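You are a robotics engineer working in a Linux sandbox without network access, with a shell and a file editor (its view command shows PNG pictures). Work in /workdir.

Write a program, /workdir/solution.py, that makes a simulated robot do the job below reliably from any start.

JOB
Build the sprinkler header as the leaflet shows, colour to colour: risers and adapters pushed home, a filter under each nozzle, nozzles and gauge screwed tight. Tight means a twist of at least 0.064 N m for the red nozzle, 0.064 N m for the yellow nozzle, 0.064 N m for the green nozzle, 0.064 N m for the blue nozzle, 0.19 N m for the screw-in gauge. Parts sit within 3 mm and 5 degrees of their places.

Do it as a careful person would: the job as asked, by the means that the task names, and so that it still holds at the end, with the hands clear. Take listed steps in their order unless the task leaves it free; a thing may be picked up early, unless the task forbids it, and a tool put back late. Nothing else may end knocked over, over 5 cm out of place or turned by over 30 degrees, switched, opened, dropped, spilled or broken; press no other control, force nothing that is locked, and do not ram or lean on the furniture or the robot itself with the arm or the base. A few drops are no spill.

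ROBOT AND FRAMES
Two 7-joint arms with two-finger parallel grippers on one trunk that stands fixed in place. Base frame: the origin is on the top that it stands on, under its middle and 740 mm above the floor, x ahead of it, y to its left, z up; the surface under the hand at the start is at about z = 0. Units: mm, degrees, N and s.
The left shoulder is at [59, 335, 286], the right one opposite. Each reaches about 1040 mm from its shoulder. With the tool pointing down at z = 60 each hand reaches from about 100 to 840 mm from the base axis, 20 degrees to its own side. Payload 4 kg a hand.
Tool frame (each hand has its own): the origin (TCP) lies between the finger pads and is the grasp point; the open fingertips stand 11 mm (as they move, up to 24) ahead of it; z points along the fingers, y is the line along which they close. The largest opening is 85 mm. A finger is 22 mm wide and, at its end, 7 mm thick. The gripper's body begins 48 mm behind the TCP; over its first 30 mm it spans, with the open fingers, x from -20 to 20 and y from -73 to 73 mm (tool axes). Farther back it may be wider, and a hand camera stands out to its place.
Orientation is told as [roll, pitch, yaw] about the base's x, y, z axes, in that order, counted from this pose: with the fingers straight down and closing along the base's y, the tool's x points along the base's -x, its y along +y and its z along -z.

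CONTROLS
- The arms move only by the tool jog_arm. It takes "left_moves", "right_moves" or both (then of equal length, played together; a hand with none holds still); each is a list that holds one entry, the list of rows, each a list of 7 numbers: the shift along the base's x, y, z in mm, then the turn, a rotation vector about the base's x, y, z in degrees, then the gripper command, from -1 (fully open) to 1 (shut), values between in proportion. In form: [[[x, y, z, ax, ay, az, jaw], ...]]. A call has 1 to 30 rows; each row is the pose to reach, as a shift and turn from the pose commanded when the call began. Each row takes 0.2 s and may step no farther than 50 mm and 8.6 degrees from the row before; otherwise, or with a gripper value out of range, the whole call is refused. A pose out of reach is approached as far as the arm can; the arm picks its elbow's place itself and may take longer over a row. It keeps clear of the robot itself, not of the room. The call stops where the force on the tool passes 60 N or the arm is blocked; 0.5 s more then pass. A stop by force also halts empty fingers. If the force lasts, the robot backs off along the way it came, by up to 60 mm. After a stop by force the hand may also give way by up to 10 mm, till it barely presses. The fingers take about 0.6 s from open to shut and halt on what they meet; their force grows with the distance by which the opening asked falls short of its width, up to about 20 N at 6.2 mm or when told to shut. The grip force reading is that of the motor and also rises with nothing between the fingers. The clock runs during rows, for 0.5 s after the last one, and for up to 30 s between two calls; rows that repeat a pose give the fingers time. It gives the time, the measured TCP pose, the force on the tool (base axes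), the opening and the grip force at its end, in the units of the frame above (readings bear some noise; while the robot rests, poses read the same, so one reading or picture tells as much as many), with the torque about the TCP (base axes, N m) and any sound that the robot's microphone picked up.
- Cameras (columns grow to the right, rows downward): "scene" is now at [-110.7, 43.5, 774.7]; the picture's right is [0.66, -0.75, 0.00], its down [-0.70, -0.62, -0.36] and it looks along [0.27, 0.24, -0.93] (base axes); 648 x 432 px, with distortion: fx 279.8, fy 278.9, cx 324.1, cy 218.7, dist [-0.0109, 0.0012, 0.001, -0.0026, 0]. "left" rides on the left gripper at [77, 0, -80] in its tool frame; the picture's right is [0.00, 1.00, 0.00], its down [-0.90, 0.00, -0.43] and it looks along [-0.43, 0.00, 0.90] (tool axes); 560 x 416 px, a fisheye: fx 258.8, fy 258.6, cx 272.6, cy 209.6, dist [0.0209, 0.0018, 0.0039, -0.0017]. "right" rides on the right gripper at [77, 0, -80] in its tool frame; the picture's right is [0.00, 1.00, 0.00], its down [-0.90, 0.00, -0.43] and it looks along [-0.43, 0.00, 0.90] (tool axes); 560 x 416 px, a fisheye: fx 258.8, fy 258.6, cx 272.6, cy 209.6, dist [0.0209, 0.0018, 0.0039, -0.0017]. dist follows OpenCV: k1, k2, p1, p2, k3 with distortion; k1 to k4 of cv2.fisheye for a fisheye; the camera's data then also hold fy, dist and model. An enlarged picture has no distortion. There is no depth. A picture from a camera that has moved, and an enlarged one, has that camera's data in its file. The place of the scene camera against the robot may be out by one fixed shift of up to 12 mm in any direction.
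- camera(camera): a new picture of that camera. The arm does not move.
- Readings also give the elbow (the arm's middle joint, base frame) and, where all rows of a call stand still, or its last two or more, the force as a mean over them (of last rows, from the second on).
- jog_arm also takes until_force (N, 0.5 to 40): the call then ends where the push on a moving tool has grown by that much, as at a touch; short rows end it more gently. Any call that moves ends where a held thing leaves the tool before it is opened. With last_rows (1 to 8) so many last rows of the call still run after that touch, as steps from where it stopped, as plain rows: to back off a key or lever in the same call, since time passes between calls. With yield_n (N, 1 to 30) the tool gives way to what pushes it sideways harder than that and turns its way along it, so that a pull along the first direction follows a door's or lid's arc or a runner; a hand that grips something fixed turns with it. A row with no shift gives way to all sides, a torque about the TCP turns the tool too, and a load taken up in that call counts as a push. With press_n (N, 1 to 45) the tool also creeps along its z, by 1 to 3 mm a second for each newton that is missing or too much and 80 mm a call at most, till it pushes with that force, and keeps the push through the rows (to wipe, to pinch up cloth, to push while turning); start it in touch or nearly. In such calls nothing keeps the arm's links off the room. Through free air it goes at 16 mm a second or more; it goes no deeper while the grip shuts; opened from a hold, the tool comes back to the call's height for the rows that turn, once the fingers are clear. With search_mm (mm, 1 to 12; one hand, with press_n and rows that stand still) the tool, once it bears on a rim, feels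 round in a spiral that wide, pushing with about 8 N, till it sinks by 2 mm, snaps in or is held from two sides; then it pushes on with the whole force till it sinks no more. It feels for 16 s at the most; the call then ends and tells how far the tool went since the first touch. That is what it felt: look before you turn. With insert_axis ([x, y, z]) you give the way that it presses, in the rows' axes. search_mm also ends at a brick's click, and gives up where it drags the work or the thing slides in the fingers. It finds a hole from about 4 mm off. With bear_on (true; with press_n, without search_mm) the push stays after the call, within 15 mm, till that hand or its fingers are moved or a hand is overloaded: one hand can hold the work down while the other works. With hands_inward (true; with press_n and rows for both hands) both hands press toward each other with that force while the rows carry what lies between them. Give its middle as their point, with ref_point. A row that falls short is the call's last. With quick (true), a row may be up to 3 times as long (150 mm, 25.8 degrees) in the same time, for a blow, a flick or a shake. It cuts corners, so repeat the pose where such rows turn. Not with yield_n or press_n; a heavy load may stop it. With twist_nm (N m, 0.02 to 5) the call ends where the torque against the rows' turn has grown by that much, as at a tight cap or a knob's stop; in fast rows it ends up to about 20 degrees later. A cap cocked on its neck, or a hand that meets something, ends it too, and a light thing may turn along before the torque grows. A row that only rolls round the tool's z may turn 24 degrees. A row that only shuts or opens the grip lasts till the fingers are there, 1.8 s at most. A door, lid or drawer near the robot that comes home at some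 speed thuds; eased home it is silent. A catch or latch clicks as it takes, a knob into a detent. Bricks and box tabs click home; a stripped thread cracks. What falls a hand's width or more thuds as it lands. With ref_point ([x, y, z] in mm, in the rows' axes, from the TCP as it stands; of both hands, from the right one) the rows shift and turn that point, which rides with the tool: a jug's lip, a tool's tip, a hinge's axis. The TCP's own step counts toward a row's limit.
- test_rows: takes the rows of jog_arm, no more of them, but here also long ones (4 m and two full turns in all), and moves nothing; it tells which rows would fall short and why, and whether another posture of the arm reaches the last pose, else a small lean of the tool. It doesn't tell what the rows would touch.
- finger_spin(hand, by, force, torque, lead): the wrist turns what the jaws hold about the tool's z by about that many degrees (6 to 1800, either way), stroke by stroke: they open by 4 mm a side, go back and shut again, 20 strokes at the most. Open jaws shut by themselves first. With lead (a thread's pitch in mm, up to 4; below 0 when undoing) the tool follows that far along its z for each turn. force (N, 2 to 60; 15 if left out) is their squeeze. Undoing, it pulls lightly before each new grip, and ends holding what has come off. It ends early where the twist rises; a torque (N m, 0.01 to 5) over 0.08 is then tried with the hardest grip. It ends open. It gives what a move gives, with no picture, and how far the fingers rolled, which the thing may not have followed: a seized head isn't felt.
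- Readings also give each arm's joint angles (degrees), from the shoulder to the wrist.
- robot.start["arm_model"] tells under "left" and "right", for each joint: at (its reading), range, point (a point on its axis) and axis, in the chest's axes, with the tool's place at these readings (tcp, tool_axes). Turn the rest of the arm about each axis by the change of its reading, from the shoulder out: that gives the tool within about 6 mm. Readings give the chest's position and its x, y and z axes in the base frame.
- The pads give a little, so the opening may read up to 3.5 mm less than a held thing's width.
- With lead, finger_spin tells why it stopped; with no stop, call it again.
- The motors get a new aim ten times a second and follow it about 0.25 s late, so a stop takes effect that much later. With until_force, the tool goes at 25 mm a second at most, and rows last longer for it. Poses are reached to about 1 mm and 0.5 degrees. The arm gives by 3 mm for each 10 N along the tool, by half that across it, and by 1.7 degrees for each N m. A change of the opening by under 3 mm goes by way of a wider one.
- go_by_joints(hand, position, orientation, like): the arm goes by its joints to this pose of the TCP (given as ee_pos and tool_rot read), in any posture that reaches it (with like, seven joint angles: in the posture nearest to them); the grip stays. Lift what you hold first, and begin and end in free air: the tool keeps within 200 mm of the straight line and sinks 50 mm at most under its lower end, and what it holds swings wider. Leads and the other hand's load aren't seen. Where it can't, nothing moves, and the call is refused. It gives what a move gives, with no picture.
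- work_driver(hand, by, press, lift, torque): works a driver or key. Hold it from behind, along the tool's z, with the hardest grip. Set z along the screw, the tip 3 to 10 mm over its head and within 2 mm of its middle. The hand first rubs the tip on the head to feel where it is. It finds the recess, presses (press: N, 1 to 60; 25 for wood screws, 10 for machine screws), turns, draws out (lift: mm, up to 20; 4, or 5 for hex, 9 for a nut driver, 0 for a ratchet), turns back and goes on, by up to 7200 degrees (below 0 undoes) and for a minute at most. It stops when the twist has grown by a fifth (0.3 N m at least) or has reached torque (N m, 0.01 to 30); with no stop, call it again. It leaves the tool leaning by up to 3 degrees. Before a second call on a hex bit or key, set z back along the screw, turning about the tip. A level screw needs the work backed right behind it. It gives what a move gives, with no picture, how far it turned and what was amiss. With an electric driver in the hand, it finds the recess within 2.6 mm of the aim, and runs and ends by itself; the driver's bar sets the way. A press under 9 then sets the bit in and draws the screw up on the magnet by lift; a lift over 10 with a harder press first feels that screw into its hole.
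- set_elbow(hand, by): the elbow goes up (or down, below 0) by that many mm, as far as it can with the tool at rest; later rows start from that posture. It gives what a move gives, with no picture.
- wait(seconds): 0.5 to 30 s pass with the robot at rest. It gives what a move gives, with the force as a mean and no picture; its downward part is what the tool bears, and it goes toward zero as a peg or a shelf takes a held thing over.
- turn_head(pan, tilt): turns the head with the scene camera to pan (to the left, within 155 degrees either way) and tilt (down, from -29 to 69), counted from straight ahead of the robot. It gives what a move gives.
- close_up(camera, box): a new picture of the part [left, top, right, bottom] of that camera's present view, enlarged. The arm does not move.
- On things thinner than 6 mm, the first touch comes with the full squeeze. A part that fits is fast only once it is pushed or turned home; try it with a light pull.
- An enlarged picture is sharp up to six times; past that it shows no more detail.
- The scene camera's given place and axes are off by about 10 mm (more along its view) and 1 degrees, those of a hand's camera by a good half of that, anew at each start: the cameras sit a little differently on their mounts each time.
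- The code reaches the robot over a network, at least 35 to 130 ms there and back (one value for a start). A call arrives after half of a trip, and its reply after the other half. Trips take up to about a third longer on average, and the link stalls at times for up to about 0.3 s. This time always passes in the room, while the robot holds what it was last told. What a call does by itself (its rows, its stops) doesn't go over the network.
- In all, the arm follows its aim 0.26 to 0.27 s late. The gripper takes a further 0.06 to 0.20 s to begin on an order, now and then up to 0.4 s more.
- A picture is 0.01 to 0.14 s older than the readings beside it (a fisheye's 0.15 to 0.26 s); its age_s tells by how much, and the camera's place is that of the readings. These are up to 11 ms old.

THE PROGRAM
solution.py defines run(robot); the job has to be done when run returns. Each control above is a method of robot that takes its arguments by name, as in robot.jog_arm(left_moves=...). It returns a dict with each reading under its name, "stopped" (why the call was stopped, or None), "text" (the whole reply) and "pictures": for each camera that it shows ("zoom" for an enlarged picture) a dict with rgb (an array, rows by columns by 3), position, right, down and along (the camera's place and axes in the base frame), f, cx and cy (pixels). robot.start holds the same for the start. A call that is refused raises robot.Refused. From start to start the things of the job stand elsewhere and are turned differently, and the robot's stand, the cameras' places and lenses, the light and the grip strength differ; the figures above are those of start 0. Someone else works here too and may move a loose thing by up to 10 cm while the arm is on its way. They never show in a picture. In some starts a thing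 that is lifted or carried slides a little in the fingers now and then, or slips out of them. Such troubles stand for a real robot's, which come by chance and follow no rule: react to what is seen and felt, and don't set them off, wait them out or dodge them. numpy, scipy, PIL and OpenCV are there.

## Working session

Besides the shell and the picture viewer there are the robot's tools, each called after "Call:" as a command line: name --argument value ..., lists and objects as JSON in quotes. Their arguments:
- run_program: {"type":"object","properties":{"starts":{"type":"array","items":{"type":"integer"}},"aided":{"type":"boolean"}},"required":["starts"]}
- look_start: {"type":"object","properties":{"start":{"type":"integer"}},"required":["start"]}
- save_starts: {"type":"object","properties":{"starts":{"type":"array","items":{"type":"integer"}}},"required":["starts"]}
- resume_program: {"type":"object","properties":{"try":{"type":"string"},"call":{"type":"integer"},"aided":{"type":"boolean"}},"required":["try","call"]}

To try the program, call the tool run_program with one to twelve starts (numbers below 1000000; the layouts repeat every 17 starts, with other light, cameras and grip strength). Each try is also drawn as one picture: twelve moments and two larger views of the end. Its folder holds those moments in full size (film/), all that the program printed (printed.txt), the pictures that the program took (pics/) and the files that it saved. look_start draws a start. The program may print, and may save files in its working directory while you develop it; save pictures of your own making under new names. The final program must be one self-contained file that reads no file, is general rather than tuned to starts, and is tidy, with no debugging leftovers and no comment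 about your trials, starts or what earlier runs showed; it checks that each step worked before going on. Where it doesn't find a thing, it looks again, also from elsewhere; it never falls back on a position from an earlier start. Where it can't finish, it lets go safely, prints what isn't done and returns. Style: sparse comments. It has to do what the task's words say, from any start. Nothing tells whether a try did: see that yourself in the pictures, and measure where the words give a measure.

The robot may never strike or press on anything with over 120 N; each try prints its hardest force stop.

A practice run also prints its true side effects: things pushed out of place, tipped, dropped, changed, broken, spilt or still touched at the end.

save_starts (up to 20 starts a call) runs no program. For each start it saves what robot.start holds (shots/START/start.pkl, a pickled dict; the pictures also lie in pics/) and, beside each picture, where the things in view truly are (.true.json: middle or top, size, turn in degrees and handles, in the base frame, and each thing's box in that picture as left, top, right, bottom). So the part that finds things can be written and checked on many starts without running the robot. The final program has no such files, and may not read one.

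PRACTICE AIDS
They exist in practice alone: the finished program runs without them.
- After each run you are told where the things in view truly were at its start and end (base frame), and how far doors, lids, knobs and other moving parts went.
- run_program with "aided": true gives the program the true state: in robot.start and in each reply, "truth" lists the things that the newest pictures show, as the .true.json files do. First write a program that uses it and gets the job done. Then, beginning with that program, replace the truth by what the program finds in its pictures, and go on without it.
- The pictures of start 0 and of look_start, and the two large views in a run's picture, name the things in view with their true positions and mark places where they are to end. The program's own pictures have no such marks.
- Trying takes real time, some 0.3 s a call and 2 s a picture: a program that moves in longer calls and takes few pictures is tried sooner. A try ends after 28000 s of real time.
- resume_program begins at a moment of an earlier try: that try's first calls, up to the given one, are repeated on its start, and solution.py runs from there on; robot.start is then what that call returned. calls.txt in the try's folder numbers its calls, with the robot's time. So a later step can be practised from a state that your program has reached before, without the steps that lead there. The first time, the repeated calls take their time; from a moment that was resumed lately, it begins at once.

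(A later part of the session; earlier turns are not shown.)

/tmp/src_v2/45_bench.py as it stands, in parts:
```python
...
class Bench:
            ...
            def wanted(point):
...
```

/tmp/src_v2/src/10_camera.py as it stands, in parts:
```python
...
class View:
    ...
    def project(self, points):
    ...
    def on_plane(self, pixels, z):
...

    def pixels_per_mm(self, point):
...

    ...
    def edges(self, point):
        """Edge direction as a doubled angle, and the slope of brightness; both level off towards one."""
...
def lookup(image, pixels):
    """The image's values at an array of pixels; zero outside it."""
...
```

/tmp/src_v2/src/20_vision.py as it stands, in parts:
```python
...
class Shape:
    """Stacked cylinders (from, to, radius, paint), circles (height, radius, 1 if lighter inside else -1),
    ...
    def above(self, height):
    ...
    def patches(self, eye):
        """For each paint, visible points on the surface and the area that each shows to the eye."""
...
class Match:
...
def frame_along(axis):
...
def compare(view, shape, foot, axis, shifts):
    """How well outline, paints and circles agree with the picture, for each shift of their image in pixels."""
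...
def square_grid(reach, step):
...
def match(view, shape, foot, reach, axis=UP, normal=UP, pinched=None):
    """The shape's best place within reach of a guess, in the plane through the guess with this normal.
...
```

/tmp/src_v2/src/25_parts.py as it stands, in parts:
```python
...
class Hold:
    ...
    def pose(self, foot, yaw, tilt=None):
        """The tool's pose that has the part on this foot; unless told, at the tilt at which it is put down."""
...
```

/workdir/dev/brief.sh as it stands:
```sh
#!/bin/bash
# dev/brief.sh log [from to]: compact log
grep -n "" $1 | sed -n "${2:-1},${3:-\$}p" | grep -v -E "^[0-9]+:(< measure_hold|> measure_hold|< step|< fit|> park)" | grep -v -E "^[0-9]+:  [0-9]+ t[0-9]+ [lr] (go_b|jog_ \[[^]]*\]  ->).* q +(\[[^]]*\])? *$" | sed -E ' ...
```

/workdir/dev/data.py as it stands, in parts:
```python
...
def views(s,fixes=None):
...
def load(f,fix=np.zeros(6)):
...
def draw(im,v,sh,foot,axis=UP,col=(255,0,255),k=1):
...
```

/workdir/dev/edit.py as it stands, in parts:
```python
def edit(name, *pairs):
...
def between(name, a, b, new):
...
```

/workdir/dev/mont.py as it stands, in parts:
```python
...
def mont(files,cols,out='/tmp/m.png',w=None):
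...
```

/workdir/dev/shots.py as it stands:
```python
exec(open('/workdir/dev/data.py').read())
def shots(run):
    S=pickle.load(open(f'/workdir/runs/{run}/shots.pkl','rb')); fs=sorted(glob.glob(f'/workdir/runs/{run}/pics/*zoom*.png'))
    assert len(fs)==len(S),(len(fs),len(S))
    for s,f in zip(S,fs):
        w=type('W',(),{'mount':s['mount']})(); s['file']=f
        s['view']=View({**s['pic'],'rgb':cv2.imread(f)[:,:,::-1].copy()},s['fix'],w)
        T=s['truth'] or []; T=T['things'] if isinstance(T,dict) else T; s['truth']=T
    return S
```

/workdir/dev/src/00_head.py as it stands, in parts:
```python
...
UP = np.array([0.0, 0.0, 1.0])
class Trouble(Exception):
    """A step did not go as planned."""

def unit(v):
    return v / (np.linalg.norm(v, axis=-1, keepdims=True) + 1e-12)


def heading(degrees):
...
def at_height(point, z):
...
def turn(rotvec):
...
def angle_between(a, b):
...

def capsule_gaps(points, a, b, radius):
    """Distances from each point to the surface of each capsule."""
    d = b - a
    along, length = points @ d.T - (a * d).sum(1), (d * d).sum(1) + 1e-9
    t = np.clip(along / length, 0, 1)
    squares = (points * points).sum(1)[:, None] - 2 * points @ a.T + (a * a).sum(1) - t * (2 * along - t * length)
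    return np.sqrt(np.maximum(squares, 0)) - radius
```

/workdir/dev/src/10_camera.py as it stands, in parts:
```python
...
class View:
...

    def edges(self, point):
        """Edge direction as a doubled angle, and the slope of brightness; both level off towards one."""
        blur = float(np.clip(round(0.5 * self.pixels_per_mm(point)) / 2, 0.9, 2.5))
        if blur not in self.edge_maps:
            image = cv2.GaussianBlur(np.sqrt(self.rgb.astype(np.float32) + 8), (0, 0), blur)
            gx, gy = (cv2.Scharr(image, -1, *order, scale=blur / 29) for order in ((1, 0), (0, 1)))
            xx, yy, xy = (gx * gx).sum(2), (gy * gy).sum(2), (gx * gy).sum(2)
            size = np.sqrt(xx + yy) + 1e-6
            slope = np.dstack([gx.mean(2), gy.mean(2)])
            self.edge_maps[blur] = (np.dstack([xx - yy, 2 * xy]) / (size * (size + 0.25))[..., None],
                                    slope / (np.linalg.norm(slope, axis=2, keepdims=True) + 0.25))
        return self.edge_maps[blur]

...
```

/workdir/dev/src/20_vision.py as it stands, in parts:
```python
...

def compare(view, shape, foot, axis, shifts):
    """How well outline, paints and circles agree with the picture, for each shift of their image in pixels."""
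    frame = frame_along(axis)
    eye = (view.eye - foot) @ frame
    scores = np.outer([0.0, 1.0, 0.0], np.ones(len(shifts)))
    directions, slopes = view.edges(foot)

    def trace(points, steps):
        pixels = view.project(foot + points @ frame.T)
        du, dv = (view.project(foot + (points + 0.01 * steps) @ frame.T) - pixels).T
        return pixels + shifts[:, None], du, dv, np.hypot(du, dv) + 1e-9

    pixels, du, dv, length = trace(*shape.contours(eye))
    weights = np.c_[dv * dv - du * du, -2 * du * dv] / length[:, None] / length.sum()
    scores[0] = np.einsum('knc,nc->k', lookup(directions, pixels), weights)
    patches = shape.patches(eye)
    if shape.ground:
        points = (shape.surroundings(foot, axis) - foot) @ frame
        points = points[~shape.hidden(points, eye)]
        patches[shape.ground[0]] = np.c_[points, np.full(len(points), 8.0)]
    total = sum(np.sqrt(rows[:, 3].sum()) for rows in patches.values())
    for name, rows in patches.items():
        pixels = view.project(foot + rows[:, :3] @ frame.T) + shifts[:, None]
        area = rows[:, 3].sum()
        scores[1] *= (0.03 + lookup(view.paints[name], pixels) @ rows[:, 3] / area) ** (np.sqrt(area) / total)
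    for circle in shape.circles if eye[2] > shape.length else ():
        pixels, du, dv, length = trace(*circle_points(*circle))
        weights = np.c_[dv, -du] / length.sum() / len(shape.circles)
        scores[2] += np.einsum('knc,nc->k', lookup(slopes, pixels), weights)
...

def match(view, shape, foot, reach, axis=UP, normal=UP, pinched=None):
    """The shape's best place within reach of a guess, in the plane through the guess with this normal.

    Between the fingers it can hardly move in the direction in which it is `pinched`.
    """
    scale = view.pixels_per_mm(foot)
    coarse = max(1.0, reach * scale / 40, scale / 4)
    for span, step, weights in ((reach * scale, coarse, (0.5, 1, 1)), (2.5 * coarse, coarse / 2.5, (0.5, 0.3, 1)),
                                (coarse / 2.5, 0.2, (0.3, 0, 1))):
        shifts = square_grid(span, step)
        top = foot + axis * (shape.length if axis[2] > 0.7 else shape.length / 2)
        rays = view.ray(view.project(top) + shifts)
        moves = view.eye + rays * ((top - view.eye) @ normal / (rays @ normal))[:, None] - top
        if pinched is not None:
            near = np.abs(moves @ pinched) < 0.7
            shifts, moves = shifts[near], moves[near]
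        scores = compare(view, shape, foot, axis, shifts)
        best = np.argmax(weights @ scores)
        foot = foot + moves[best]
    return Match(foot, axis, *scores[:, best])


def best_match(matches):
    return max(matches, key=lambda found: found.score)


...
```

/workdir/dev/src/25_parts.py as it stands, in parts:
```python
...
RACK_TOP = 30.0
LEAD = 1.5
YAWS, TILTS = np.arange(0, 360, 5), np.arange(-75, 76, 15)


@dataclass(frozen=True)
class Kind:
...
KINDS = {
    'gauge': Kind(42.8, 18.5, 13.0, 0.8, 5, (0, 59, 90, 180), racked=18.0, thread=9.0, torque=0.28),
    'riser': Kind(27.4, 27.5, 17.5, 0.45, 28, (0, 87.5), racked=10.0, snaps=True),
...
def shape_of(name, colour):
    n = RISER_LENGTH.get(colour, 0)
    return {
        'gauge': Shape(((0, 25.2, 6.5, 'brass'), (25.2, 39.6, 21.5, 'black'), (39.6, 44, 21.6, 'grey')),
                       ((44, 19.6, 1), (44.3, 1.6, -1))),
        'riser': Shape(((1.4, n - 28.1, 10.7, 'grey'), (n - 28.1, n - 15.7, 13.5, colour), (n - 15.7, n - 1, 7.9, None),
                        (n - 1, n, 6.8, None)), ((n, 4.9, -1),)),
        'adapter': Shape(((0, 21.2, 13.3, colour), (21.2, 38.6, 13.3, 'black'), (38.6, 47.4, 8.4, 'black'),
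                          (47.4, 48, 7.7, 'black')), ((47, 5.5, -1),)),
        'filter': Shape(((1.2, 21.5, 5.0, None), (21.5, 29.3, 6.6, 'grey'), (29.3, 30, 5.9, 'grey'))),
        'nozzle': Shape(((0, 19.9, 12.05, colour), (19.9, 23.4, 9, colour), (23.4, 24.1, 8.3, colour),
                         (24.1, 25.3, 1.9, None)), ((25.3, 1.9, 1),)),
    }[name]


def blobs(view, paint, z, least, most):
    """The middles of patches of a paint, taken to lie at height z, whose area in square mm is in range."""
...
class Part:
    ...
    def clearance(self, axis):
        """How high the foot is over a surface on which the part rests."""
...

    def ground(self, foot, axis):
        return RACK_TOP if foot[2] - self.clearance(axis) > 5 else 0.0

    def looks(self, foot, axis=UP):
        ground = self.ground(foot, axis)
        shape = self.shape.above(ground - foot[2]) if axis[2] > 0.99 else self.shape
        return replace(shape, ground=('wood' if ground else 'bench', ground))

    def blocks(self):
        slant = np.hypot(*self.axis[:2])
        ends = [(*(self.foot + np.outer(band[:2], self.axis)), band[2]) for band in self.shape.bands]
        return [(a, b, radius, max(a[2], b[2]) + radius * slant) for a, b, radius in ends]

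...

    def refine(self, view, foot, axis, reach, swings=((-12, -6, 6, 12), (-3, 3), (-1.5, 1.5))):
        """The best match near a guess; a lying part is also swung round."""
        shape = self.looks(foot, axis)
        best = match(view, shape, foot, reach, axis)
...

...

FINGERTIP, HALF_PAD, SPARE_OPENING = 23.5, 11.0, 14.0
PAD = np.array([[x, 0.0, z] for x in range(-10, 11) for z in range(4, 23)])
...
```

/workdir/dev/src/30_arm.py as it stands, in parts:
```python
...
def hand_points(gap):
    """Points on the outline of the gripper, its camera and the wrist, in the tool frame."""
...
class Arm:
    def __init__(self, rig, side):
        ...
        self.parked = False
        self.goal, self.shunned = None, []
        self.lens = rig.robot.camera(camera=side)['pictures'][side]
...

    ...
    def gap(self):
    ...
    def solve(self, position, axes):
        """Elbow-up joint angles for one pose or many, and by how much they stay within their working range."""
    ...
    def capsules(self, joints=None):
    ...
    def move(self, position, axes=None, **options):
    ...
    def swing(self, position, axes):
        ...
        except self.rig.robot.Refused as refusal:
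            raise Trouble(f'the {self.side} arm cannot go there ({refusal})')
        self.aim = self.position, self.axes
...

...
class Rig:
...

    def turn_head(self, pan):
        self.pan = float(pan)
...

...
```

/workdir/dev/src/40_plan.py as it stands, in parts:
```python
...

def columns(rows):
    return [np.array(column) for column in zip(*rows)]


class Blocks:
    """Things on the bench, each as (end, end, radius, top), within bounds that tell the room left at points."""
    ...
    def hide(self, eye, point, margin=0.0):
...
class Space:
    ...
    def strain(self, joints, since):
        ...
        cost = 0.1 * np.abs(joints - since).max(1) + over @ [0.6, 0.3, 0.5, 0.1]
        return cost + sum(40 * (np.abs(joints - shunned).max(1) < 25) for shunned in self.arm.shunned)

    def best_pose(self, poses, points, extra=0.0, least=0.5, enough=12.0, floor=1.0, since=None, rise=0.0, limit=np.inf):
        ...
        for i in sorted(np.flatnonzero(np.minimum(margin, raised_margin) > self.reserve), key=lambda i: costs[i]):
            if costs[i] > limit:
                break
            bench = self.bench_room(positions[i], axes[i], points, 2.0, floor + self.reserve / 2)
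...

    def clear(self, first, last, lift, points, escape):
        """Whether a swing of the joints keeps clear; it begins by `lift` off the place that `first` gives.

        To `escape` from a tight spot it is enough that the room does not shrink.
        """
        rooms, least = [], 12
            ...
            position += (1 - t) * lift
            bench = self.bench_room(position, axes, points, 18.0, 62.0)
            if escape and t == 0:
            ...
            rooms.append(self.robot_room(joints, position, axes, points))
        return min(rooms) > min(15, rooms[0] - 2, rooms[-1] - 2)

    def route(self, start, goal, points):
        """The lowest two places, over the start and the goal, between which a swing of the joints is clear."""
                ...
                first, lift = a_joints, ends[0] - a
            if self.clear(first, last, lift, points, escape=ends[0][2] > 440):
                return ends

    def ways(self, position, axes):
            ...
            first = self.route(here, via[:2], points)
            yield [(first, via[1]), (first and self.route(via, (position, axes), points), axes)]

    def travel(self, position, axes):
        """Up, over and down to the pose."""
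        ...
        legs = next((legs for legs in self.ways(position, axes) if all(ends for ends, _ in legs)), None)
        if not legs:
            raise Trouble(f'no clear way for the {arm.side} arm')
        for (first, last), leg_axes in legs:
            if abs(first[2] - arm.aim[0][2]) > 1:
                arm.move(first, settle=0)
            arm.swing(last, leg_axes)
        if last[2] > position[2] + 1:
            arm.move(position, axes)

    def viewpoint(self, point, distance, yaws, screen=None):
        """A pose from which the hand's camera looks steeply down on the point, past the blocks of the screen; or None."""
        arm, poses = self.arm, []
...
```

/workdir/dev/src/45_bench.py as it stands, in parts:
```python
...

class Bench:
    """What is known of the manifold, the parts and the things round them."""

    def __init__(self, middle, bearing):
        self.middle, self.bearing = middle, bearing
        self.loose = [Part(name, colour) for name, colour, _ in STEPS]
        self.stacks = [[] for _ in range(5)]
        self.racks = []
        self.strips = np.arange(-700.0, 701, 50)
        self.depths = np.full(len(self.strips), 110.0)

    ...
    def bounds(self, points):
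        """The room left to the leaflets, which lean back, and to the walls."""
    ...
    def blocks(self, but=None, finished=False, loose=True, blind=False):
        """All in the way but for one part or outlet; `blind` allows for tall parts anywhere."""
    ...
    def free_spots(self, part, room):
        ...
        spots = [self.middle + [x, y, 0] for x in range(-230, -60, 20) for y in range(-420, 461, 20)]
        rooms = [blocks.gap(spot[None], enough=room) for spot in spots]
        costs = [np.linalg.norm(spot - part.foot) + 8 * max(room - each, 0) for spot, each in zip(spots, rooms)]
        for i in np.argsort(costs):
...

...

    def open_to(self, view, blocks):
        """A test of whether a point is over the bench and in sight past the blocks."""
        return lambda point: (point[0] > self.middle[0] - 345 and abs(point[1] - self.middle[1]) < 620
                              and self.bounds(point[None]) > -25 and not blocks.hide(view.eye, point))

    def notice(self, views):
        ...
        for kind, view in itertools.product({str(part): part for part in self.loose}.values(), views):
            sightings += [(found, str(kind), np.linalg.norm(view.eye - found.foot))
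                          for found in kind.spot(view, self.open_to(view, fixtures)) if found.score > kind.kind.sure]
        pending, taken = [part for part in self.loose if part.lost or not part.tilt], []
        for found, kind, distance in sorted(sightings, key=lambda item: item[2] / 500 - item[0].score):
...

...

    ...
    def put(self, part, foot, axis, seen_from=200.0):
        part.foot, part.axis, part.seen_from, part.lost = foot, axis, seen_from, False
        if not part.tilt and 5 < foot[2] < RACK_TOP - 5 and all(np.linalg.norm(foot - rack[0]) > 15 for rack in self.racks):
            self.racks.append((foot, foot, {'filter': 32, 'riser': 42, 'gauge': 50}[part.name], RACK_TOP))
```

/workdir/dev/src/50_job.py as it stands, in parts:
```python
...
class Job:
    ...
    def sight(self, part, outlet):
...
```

View /tmp/m.png

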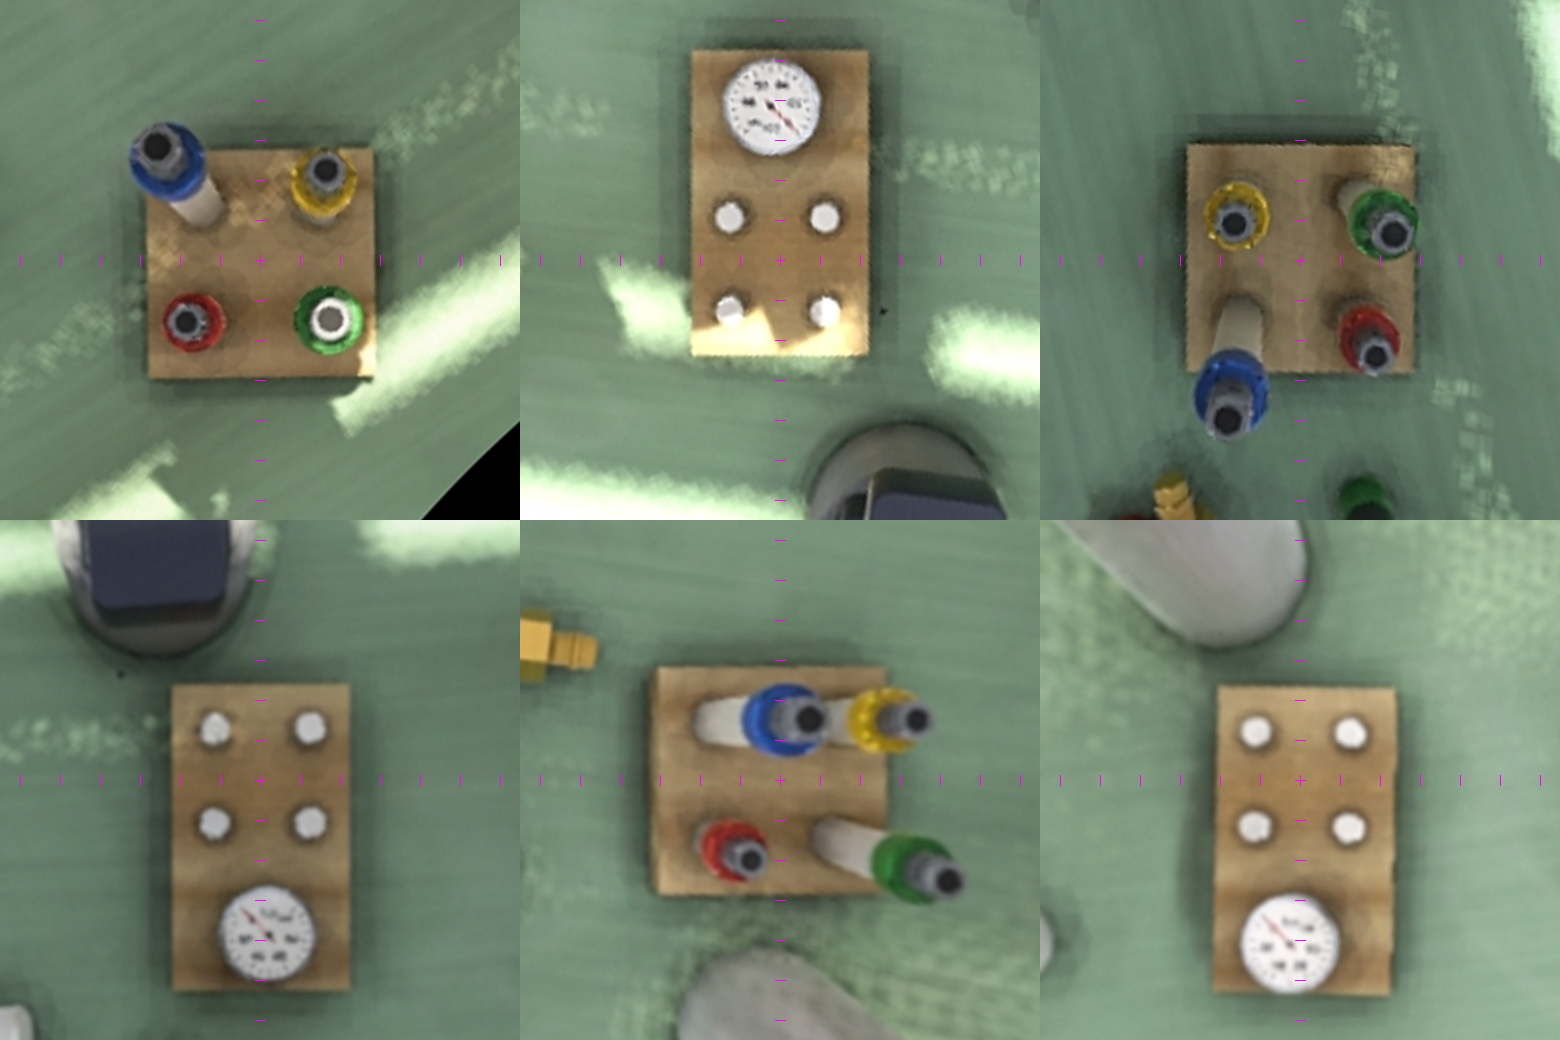

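```bash
cd /workdir
sed -i "s/fs=sorted(glob.glob(f'\/workdir\/runs\/{run}\/pics\/\*zoom\*.png'))/fs=sorted(glob.glob(f'\/workdir\/runs\/{run}\/pics\/*zoom*.png'),key=lambda f:int(os.path.basename(f).split('_')[0]))/" dev/shots.py; ls runs/023_start4/pics | grep zoom | sed -n '1,3p;60,64p'; ls runs/023_start4/pics | wc -l
cat > /tmp/g1.py <<'E'
exec(open('/workdir/dev/shots.py').read())
S={s['n']:s for s in shots('023_start0')}
V=[S[n]['view'] for n in (165,180,185,195,201)]
from scipy.optimize import minimize
def shp(p): return Shape(((0,p[0],p[1],'brass'),(p[0],p[2],p[3],'brass'),(p[2],p[4],21.5,'black'),(p[4],44,21.6,'grey')),((44, 19.6, 1), (44.3, 1.6, -1)))
def ev(x):
    ax=turn(x[3]*UP)@turn([0,x[4],0])@UP; sh=shp(x[5:])
    return np.array([compare(v,sh,x[:3]-30*ax,ax,square_grid(2,1))[[0,2]].T.dot([1,.3]).max() for v in V])
ax=turn(162*UP)@turn([0,53,0])@UP
x=np.r_[np.array([276,288,5.2])+30*ax,162,53,14,6.5,22,7.8,39.6]
st=np.array([1,1,1,2,2,1,.3,1,.3,.5]); best=ev(x).mean()
for it in range(9):
    for i in range(len(x)):
        for sgn in (1,-1):
            while 1:
                y=x.copy(); y[i]+=sgn*st[i]; e=ev(y).mean()
                if e<=best: break
                x,best=y,e
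    st*=.7
ax=turn(x[3]*UP)@turn([0,x[4],0])@UP; print(x,x[:3]-30*ax,ev(x))
ims=[]
for v in V:
    im=v.rgb[:,:,::-1].copy(); draw(im,v,shp(x[5:]),x[:3]-30*ax,ax); ims.append(im)
mont(ims,3)
E
OMP_NUM_THREADS=1 timeout 500 python3 /tmp/g1.py
```

```text
014_zoom.json
014_zoom.png
015_zoom.json
071_zoom.png
072_zoom.json
072_zoom.png
073_zoom.json
073_zoom.png
614
[250.05 295.95  20.47 155.31  53.69  15.15   6.67  24.7    7.73  39.51] [272.01 285.86   2.7 ] [0.66 0.66 0.85 0.68 0.97]
```

View /tmp/m.png

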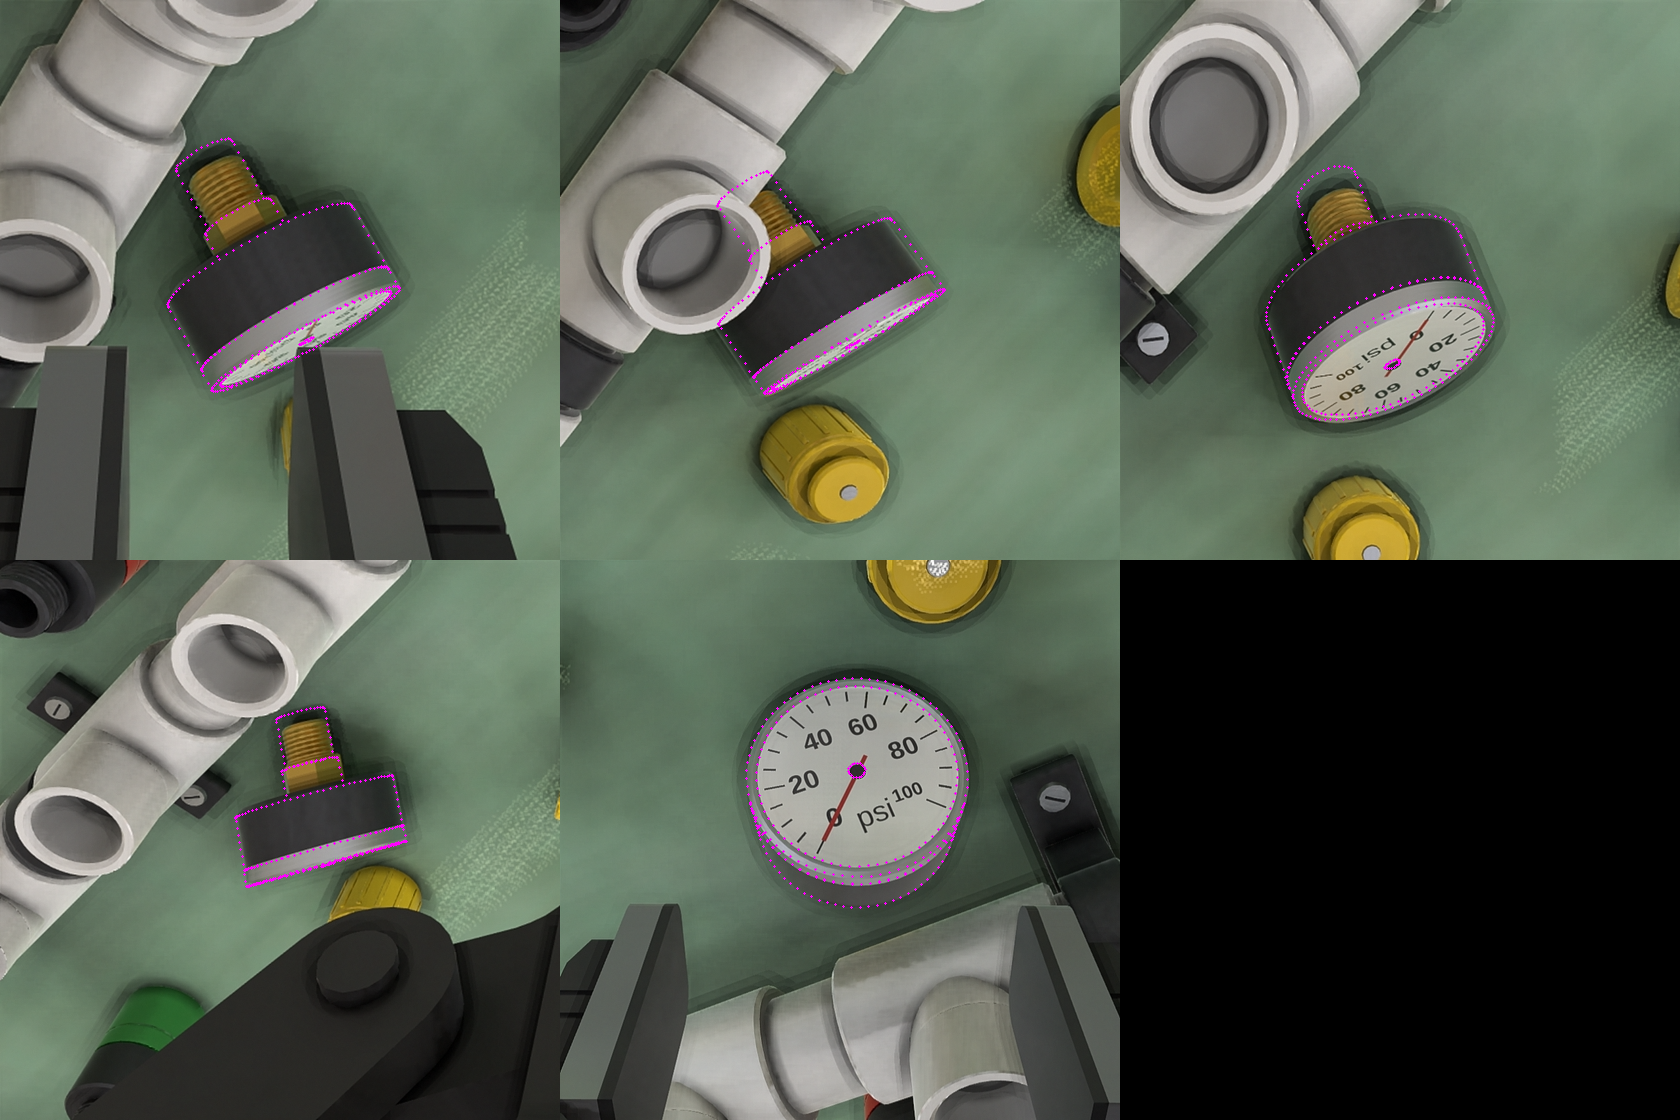

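```bash
cd /workdir; W=200 dev/brief.sh runs/023_start13/log.txt 577 610 | grep -v -E "camera|close_up" | cut -c1-200; sed -n '596,606p' runs/023_start13/log.txt | cut -c1-200; for s in 9 11 14; do grep -A8 "^> tamp gauge" runs/022_start$s/log.txt | grep until_force | cut -c1-170; done; python3 -c "
import pickle; M=pickle.load(open('dev/manifolds.pkl','rb')); print({k:[round(float(x)) for x in v[:2]] for k,v in (M.items() if isinstance(M,dict) else enumerate(M))})"
```

```text
577:> set_down left [[40.1 -200.1 0. ] [0. 0. 1.]] rss464
578:> hover left [[40.1 -200.1 0. ] [0. 0. 1.]] 0.00 None rss464
579:! hover: no clear way for the left arm
580:! set_down: no clear way for the left arm
581:! prepare: no clear way for the left arm
582:! step: no clear way for the left arm
583:> recover rss464
584:> step riser blue 4 rss464
585:> set_down left [[-39.4 -160.1 10.6] [1. 0. 0.]] rss464
586:> hover left [[-39.4 -160.1 10.6] [1. 0. 0.]] 0.00 None rss464
590:> check_hold left rss464
592:< follow [M([-39.5 -161.1 64.6] ax[1.0, -0.0, 0.06] e0.64 p0.97 r0.00 s1.24) Hold([79.1 -0.1 68.3] lean-56.7)]
593:< check_hold True
594:< hover [[63.5 -160.1 28.8] R]
595:> lower left [63.5 -160.1 28.8] R rss464
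600: 359 t704 l jog_ [0. 0. -11. 0. 0. 0. 1.] {'until_force': 4} -> [62.1 -160.2 29.3] [0. 31. -0.] F [0.9 -0.3 0.9] gap 26.7 q TOUCH5 
601: put blue riser [-39.4 -160.1 10.6] [1.0, 0.0, 0.04] from [-19.5 -158.2 10.6]
604:> prepare blue riser 4 rss464
605:> search blue riser rss464
606:! search: no clear way for the left arm
607:! prepare: no clear way for the left arm
608:! step: no clear way for the left arm
609:> recover rss464
610:#### FAILED ('riser', 'blue', 4)
  355 t699 l jog_ [  0.1  -0.1 -50.4   0.    0.6   0.    1. ]  -> [  63.2 -160.5   33.1] [ 0. 31. -0.] F [ 0.5 -1.1 -0.7] gap 27.2 q   
  356 t700 l jog_ [0.2 0.3 0.9 0.  0.  0.  1. ]  -> [  63.9 -159.8   34. ] [-0. 31. -0.] F [-0.3  0.2 -0.9] gap 27.2 q   
  357 t701 l jog_ [-0.5 -0.3 -0.   0.   0.   0.   1. ]  -> [  63.8 -159.7   33.9] [-0. 31. -0.] F [-0.3  0.2 -0.7] gap 26.7 q   
  358 t702 l jog_ [-0.4 -0.4  0.1  0.   0.   0.   1. ]  -> [  62.4 -160.    34.7] [-0. 31. -0.] F [ 0.2 -0.6  0.6] gap 26.7 q   
  359 t704 l jog_ [  0.   0. -11.   0.   0.   0.   1.] {'until_force': 4} -> [  62.1 -160.2   29.3] [ 0. 31. -0.] F [ 0.9 -0.3  0.9] gap 26.7 q  stopped in row 5 (left hand): the force on the tool cha
   put blue riser [ -39.4 -160.1   10.6] [1.0, 0.0, 0.04] from [ -19.5 -158.2   10.6]
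  360 t704 l jog_ [0. 0. 0. 0. 0. 0. 0.]  -> [  62.1 -160.2   29.3] [ 0. 31. -0.] F [ 1.  -0.6 -0.4] gap 40.7 q   
  361 t706 l jog_ [ 0.  0. 45.  0.  0.  0.  0.]  -> [  62.6 -160.3   74. ] [-0. 31. -0.] F [-0.4 -0.8  0. ] gap 40.7 q   
> prepare blue riser 4 cpu265 rss464
> search blue riser cpu265 rss464
! search: no clear way for the left arm
{0: [296, 236], 1: [236, 68], 2: [232, 84], 3: [264, 280], 4: [288, 328], 5: [280, 344], 6: [264, 80], 7: [260, -8], 8: [232, 64], 9: [240, 88], 10: [248, 136], 11: [240, 92], 12: [276, 280], 13: [248, 120], 14: [252, -212], 15: [244, -120], 16: [256, 376]}
```

```bash
cd /workdir; for s in 0 4 8 13; do grep -B6 "^! locate" runs/023_start$s/log.txt | grep -E "close_up|match|^! " | cut -c1-170; done; grep -E "^> tamp|^< tamp" runs/022_start9/log.txt | head -5; grep -A9 "^> tamp" runs/022_start9/log.txt | head -12 | cut -c1-170
```

```text
  609 close_up right [[[187.0, 226.0, 14.0], -54.0, 92]]
   match refine M([218.9 251.9   0. ] ax[0.0, 0.0, 1.0] e0.09 p0.16 r0.25 s0.05)
! locate: the yellow adapter is not as it was
  497 close_up right [[[231.0, 330.0, 24.0], -93.0, 0]]
   match refine M([229.9 330.2   0. ] ax[0.0, 0.0, 1.0] e0.30 p0.49 r0.29 s0.29)
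! locate: the red adapter is not as it was
  406 close_up right [[[170.0, 345.0, 24.0], -94.0, 0]]
   match refine M([224.6 297.9   0. ] ax[0.0, 0.0, 1.0] e0.03 p0.17 r0.00 s0.01)
! locate: the green adapter is not as it was
  620 close_up left [[[247.0, -199.0, 27.0], -103.0, 0], [[14.0, -182.0, 6.0], 115.0, 85], [[292.0, -209.0, 27.0], -103.0, 0], [[250.0, 150.0, 140.0], -5.0, 0]]
   match refine M([  14.  -179.6    0. ] ax[0.0, 0.0, 1.0] e0.36 p0.73 r0.00 s0.53)
   match identify M([  -1.8 -189.     4.9] ax[0.92, 0.39, 0.08] e0.42 p0.94 r0.00 s0.79)
! locate: the filter is not as it was
> tamp green adapter 3 cpu184
> tamp blue adapter 4 cpu239
> tamp green adapter 3 cpu184
  332 t1197 r jog_ [0. 0. 0. 0. 0. 0. 1.]  -> [252.   11.1 231.6] [  -0.   -0. -150.] F [ 0.8  0.5 -0.4] gap 0.1 q   
  333 t1199 r go_b   -> [249.8   9.8 230.4] [  -0.   -0. -160.] F [ 0.4 -0.2 -0.5] gap 0.1 q [ 58  16  -2 103   0  61 -41]  
  334 t1201 r jog_ [ 0.2  0.2 -7.4  0.   0.   0.   1. ]  -> [249.8  10.  222.8] [  -0.   -0. -160.] F [ 0.1 -0.4 -0.5] gap 0.1 q   
  335 t1206 r jog_ [  0.   0. -32.   0.   0.   0.   1.] {'until_force': 28} -> [251.3  12.6 205.7] [  -0.    0. -160.] F [-0.6 -1.1  2.4] gap 0.1 q  stopped in row 18 (ri
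  336 t1208 r jog_ [ 0.  0. 30.  0.  0.  0.  1.]  -> [250.9  13.  235.5] [  -0.    0. -160.] F [ 0.6 -0.4  0.1] gap 0.1 q   
> stands green adapter 3 cpu184
  337 close_up right [([251.0, 11.0, 158.0], 1)]
   match M([250.9  12.3 133.5] ax[0.0, 0.0, 1.0] e0.60 p0.86 r0.77 s1.18)
< stands True
--
> tamp blue adapter 4 cpu239
```

```bash
cd /workdir; cp -r dev/src /tmp/src_v3; cat > /tmp/e1.py <<'E'
exec(open('/workdir/dev/edit.py').read())
edit('10_camera.py',
('''    def edges(self, point):
        """Edge direction as a doubled angle, and the slope of brightness; both level off towards one."""
        blur = float(np.clip(round(0.5 * self.pixels_per_mm(point)) / 2, 0.9, 2.5))
''','''    def edges(self, point, grain):
        """Edge direction as a doubled angle, and the slope of brightness; both level off towards one."""
        blur = float(np.clip(round(2 * grain * self.pixels_per_mm(point)) / 2, 0.9, 10 * grain))
'''))
edit('20_vision.py',
('def compare(view, shape, foot, axis, shifts):','def compare(view, shape, foot, axis, shifts, grain):'),
('view.edges(foot)','view.edges(foot, grain)'),
('''        patches[shape.ground[0]] = np.c_[points, np.full(len(points), 8.0)]
''','''        if len(points):
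            patches[shape.ground[0]] = np.c_[points, np.full(len(points), 8.0)]
'''),
('axis=UP, normal=UP, pinched=None):','axis=UP, normal=UP, pinched=None, rough=False):'),
('''    coarse = max(1.0, reach * scale / 40, scale / 4)
    for span, step, weights in ((reach * scale, coarse, (0.5, 1, 1)), (2.5 * coarse, coarse / 2.5, (0.5, 0.3, 1)),
                                (coarse / 2.5, 0.2, (0.3, 0, 1))):
''','''    coarse = max(1.0, reach * scale / (8 if rough else 40), scale / 4)
    stages = ((reach * scale, coarse, (0.5, 1, 1)), (2.5 * coarse, coarse / 2.5, (0.5, 0.3, 1)),
              (coarse / 2.5, 0.2, (0.3, 0, 1)))
    for span, step, weights in stages[:1] if rough else stages:
'''),
('compare(view, shape, foot, axis, shifts)\n','compare(view, shape, foot, axis, shifts, 0.8 if rough else 0.25)\n'),
('''def best_match(matches):
    return max(matches, key=lambda found: found.score)
''','''def ranked(matches):
    return sorted(matches, key=lambda found: -found.score)


def triangulate(views, shape, foot, axis, reach, rough=False):
    """The place near a guess on which the matches in several views agree."""
    found = [match(view, shape, foot, reach, axis, unit(view.eye - foot), rough=rough) for view in views]
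    rays = [unit(each.foot - view.eye) for each, view in zip(found, views)]
    across = [np.eye(3) - np.outer(ray, ray) for ray in rays]
    foot = np.linalg.solve(sum(across), sum(plane @ view.eye for plane, view in zip(across, views)))
    miss = max(np.linalg.norm(plane @ (foot - view.eye)) for plane, view in zip(across, views))
    edge, paint, ring = np.mean([(each.edge, each.paint, each.ring) for each in found], 0)
    return Match(foot, axis, edge, paint / (1 + (miss / 3) ** 2), ring)
'''))
edit('25_parts.py',
("Kind(42.8, 18.5, 13.0, 0.8, 5, (0, 59, 90, 180), racked=18.0, thread=9.0, torque=0.28)","Kind(42.8, 18.5, 9.5, 0.8, 5, (0, 54, 90, 180), racked=22.0, thread=8.5, torque=0.28)"),
('''Shape(((0, 25.2, 6.5, 'brass'), (25.2, 39.6, 21.5, 'black'), (39.6, 44, 21.6, 'grey')),
                       ((44, 19.6, 1), (44.3, 1.6, -1))),''','''Shape(((0, 11.5, 6.6, 'brass'), (11.5, 20.9, 7.7, 'brass'), (20.9, 35.6, 21.5, 'black'),
                        (35.6, 40, 21.6, 'grey')), ((40, 19.6, 1), (40.3, 1.6, -1))),'''))
between('25_parts.py','    def ground(self, foot, axis):','    def blocks(self):','''    def ground(self, foot, axis):
        return RACK_TOP if foot[2] - self.clearance(axis) > 5 else 0.0

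    def looks(self, foot, axis=UP):
        ground = self.ground(foot, axis)
        if axis[2] > 0.99 or abs(foot[2] - self.clearance(axis) - ground) < 1:
            shape = self.shape.above(ground - foot[2]) if axis[2] > 0.99 else self.shape
            return replace(shape, ground=('wood' if ground else 'bench', ground))
        return self.shape

''')
between('25_parts.py','    def refine(self, view','FINGERTIP, HALF_PAD, SPARE','''    def refine(self, view, foot, axis, reach):
        """The best match near a guess; a lying part is also swung round."""
        shape = self.looks(foot, axis)
        best = match(view, shape, foot, reach, axis)
        for angles in ((-12, -6, 6, 12), (-3, 3), (-1.5, 1.5)) if abs(axis[2]) < 0.99 else ():
            pivot = foot + self.mark * axis
            best = ranked([best] + [match(view, shape, pivot - self.mark * swung, reach, swung)
                                    for swung in turn(np.outer(angles, UP)) @ axis])[0]
            foot, axis, reach = best.foot, best.axis, 3
        return best

    def guesses(self, view, point, over_rack):
        """For each way in which the part may come to rest, a rough match with its mark in line with the point."""
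        pixel, found = view.project(point), []
        for tilt, ground in itertools.product(self.kind.tilts, (0, RACK_TOP)):
            axes = turn(np.outer(range(0, 360 if tilt % 180 else 1, 15), UP)) @ turn([0, tilt, 0]) @ UP
            heights = [ground + self.clearance(axes[0])] + [self.kind.racked] * bool(ground and self.kind.racked and not tilt)
            for z in heights:
                mark = view.on_plane(pixel, z + self.mark * axes[0, 2])
                if over_rack(mark) < 10 if ground else over_rack(mark) > -10:
                    feet = mark - self.mark * axes
                    found += ranked(match(view, self.looks(foot, axis), foot, 14, axis, rough=True)
                                    for foot, axis in zip(feet, axes))[:2]
        return ranked(found)

    def identify(self, view, point, over_rack):
        guesses = self.guesses(view, point, over_rack)
        return ranked(self.refine(view, guess.foot, guess.axis, 6) for guess in guesses[:3])[0]

    def propped(self, views, point):
        """The best match in any pose, as where the part leans on something; its mark is in line with the point."""
        marks = [views[0].on_plane(views[0].project(point), z) for z in range(8, 100, 4)]
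        paints = [lookup(view.paints[self.paints[0]], view.project(mark + 6 * DIRECTIONS[None])).mean()
                  for mark in marks for view in views[1:]]
        mark = marks[np.argmax(np.convolve(paints, [1, 2, 3, 2, 1], 'same'))]
        best = ranked(triangulate(views, self.shape, mark - self.mark * axis, axis, 14, rough=True)
                      for axis in DIRECTIONS)[0]
        for step in (10, 6, 3, 1.5):
            mark, frame = best.foot + self.mark * best.axis, frame_along(best.axis)
            axes = turn(square_grid(step, step) @ frame.T[:2]) @ best.axis
            best = ranked(triangulate(views, self.shape, mark - self.mark * axis, axis, step + 1, rough=step > 3)
                          for axis in axes)[0]
        return best

    def suspects(self, view, wanted, over_rack):
        """Places at which the view may show this part, in whatever way it rests; the likeliest first."""
        area = self.shape.radius ** 2
        seeds = [seed for paint in self.paints
                 for seed in blobs(view, paint, self.shape.radius, 0.3 * area, 14 * area) if wanted(seed)]
        seeds.sort(key=lambda seed: angle_between(seed - view.eye, view.axes[:, 2]))
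        found = ranked(self.guesses(view, seed, over_rack)[0] for seed in seeds[:10])
        return [each.foot + self.mark * each.axis for each in found if self.colour or each.score > 0.25]


''')
edit('25_parts.py',("YAWS, TILTS = np.arange(0, 360, 5), np.arange(-75, 76, 15)\n","""YAWS, TILTS = np.arange(0, 360, 5), np.arange(-75, 76, 15)
DIRECTIONS = np.array([at_height(np.sqrt(1 - z * z) * heading(137.5 * i), z) for i, z in enumerate(np.linspace(-1, 1, 130))])
"""))
edit('30_arm.py',
('''    def turn_head(self, pan):''','''    def hides(self, eye, point):
        """Whether the robot itself is in the line of sight."""
        links = self.mast + [capsule for arm in self.arms for capsule in arm.capsules()[:3]]
        hands = np.vstack([arm.position + points[points[:, 2] > -50] @ arm.axes.T
                           for arm in self.arms for points in [hand_points(round(arm.gap))]])
        return min(capsule_gaps(np.linspace(eye, point, 60), *columns(links)).min(),
                   capsule_gaps(hands, eye[None], point[None], 6.0).min()) < 0

    def turn_head(self, pan):'''),
('''            raise Trouble(f'the {self.side} arm cannot go there ({refusal})')''','''            raise NoWay(f'the {self.side} arm cannot go there ({refusal})')'''),
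("self.goal, self.shunned = None, []","self.goal, self.shunned, self.barred = None, [], []"))
edit('00_head.py',('''def unit(v):''','''class NoWay(Trouble):
    """An arm has no way to a pose."""


def unit(v):'''),
('''def capsule_gaps(''','''def columns(rows):
    return [np.array(column) for column in zip(*rows)]


def capsule_gaps('''))
edit('40_plan.py',('''def columns(rows):
    return [np.array(column) for column in zip(*rows)]


''',''),
('''        return cost + sum(40 * (np.abs(joints - shunned).max(1) < 25) for shunned in self.arm.shunned)
''','''        for postures, near, extra in ((self.arm.shunned, 25, 40), (self.arm.barred, 25, 40), (self.arm.barred, 8, 1e4)):
            cost += sum(extra * (np.abs(joints - posture).max(1) < near) for posture in postures)
        return cost
'''),
("            if costs[i] > limit:\n","            if costs[i] > min(limit, 1e4):\n"),
("def clear(self, first, last, lift, points, escape):","def clear(self, first, last, lift, points, escape, detour):"),
('''        To `escape` from a tight spot it is enough that the room does not shrink.
''','''        To `escape` from a tight spot it is enough that the room does not shrink. With a `detour` the robot
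        finds its own way round itself, on which the tool may sink.
'''),
("points, 18.0, 62.0)","points, 18.0 + 50 * detour, 62.0 + 50 * detour)"),
("        return min(rooms) > min(15,","        return detour or min(rooms) > min(15,"),
("def route(self, start, goal, points):","def route(self, start, goal, points, detour=False):"),
("escape=ends[0][2] > 440):","ends[0][2] > 440, detour):"),
('''self.route(via, (position, axes), points), axes)]
''','''self.route(via, (position, axes), points), axes)]
        yield [(self.route(here, (position, axes), points, detour=True), axes)]
'''),
('''        if not legs:
            raise Trouble(f'no clear way for the {arm.side} arm')
        for (first, last), leg_axes in legs:
            if abs(first[2] - arm.aim[0][2]) > 1:
                arm.move(first, settle=0)
            arm.swing(last, leg_axes)
''','''        try:
            if not legs:
                raise NoWay(f'no clear way for the {arm.side} arm')
            for (first, last), leg_axes in legs:
                if abs(first[2] - arm.aim[0][2]) > 1:
                    arm.move(first, settle=0)
                arm.swing(last, leg_axes)
        except NoWay:
            arm.barred.append(arm.goal)
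            raise
'''))
edit('45_bench.py',
("def __init__(self, middle, bearing):\n        self.middle, self.bearing = middle, bearing","def __init__(self, middle, bearing, posts):\n        self.middle, self.bearing, self.posts = middle, bearing, posts"),
("        self.racks = []\n","        self.holes, self.racks = {'riser': [], 'filter': []}, []\n"),
("    \"\"\"What is known of the manifold, the parts and the things round them.\"\"\"","    \"\"\"What is known of the manifold, the parts and the things round them; the robot stands on the `posts`.\"\"\""),
('''        rooms = [blocks.gap(spot[None], enough=room) for spot in spots]
''','''        rooms = [min(blocks.gap(spot[None], enough=room), np.linalg.norm(self.posts - spot, axis=1).min() - room - 20)
                 for spot in spots]
'''),
('''    def open_to(self, view, blocks):
        """A test of whether a point is over the bench and in sight past the blocks."""
        return lambda point: (point[0] > self.middle[0] - 345 and abs(point[1] - self.middle[1]) < 620
                              and self.bounds(point[None]) > -25 and not blocks.hide(view.eye, point))
''','''    def spans(self, point):
        return point[0] > self.middle[0] - 345 and -620 < point[1] - self.middle[1] < 710 and self.bounds(point[None]) > -25

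    def over_rack(self, point):
        """How far the point is from the nearest rack; below zero over it."""
        return Blocks(self.racks, lambda _: np.inf).gap(at_height(point, 0)[None]) if self.racks else np.inf
'''),
('''            sightings += [(found, str(kind), np.linalg.norm(view.eye - found.foot))
                          for found in kind.spot(view, self.open_to(view, fixtures)) if found.score > kind.kind.sure]
''','''            spotted = kind.spot(view, lambda point: self.spans(point) and not fixtures.hide(view.eye, point))
            sightings += [(found, str(kind), np.linalg.norm(view.eye - found.foot))
                          for found in spotted if found.score > kind.kind.sure]
'''))
between('45_bench.py',"        if not part.tilt and 5 < foot[2] < RACK_TOP - 5",None,'''        if not part.tilt and 5 < foot[2] < RACK_TOP - 5:
            holes = self.holes['riser' if part.name == 'riser' else 'filter']
            holes[:] = [hole for hole in holes if np.linalg.norm((hole - foot)[:2]) > 20] + [foot]
            self.racks = [block for name, holes in self.holes.items() if holes for block in rack_blocks(holes, name)]


''')
edit('45_bench.py',('''class Bench:''','''def rack_blocks(holes, name):
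    middle, size, bearing = cv2.minAreaRect(np.float32(holes)[:, :2].copy())
    margins = np.array([27.0, 27.0] if name == 'riser' else [22.0, 27.0])[np.argsort(size)]
    for radius in (margins.min(), 4.0):
        corners = np.c_[cv2.boxPoints((middle, size + 2 * (margins - radius), bearing)), np.zeros(4)]
        yield from ((a, b, radius, RACK_TOP) for a, b in zip(corners, np.roll(corners, 1, 0)))


class Bench:'''))
E
python3 /tmp/e1.py
```

```text
(no output)
```

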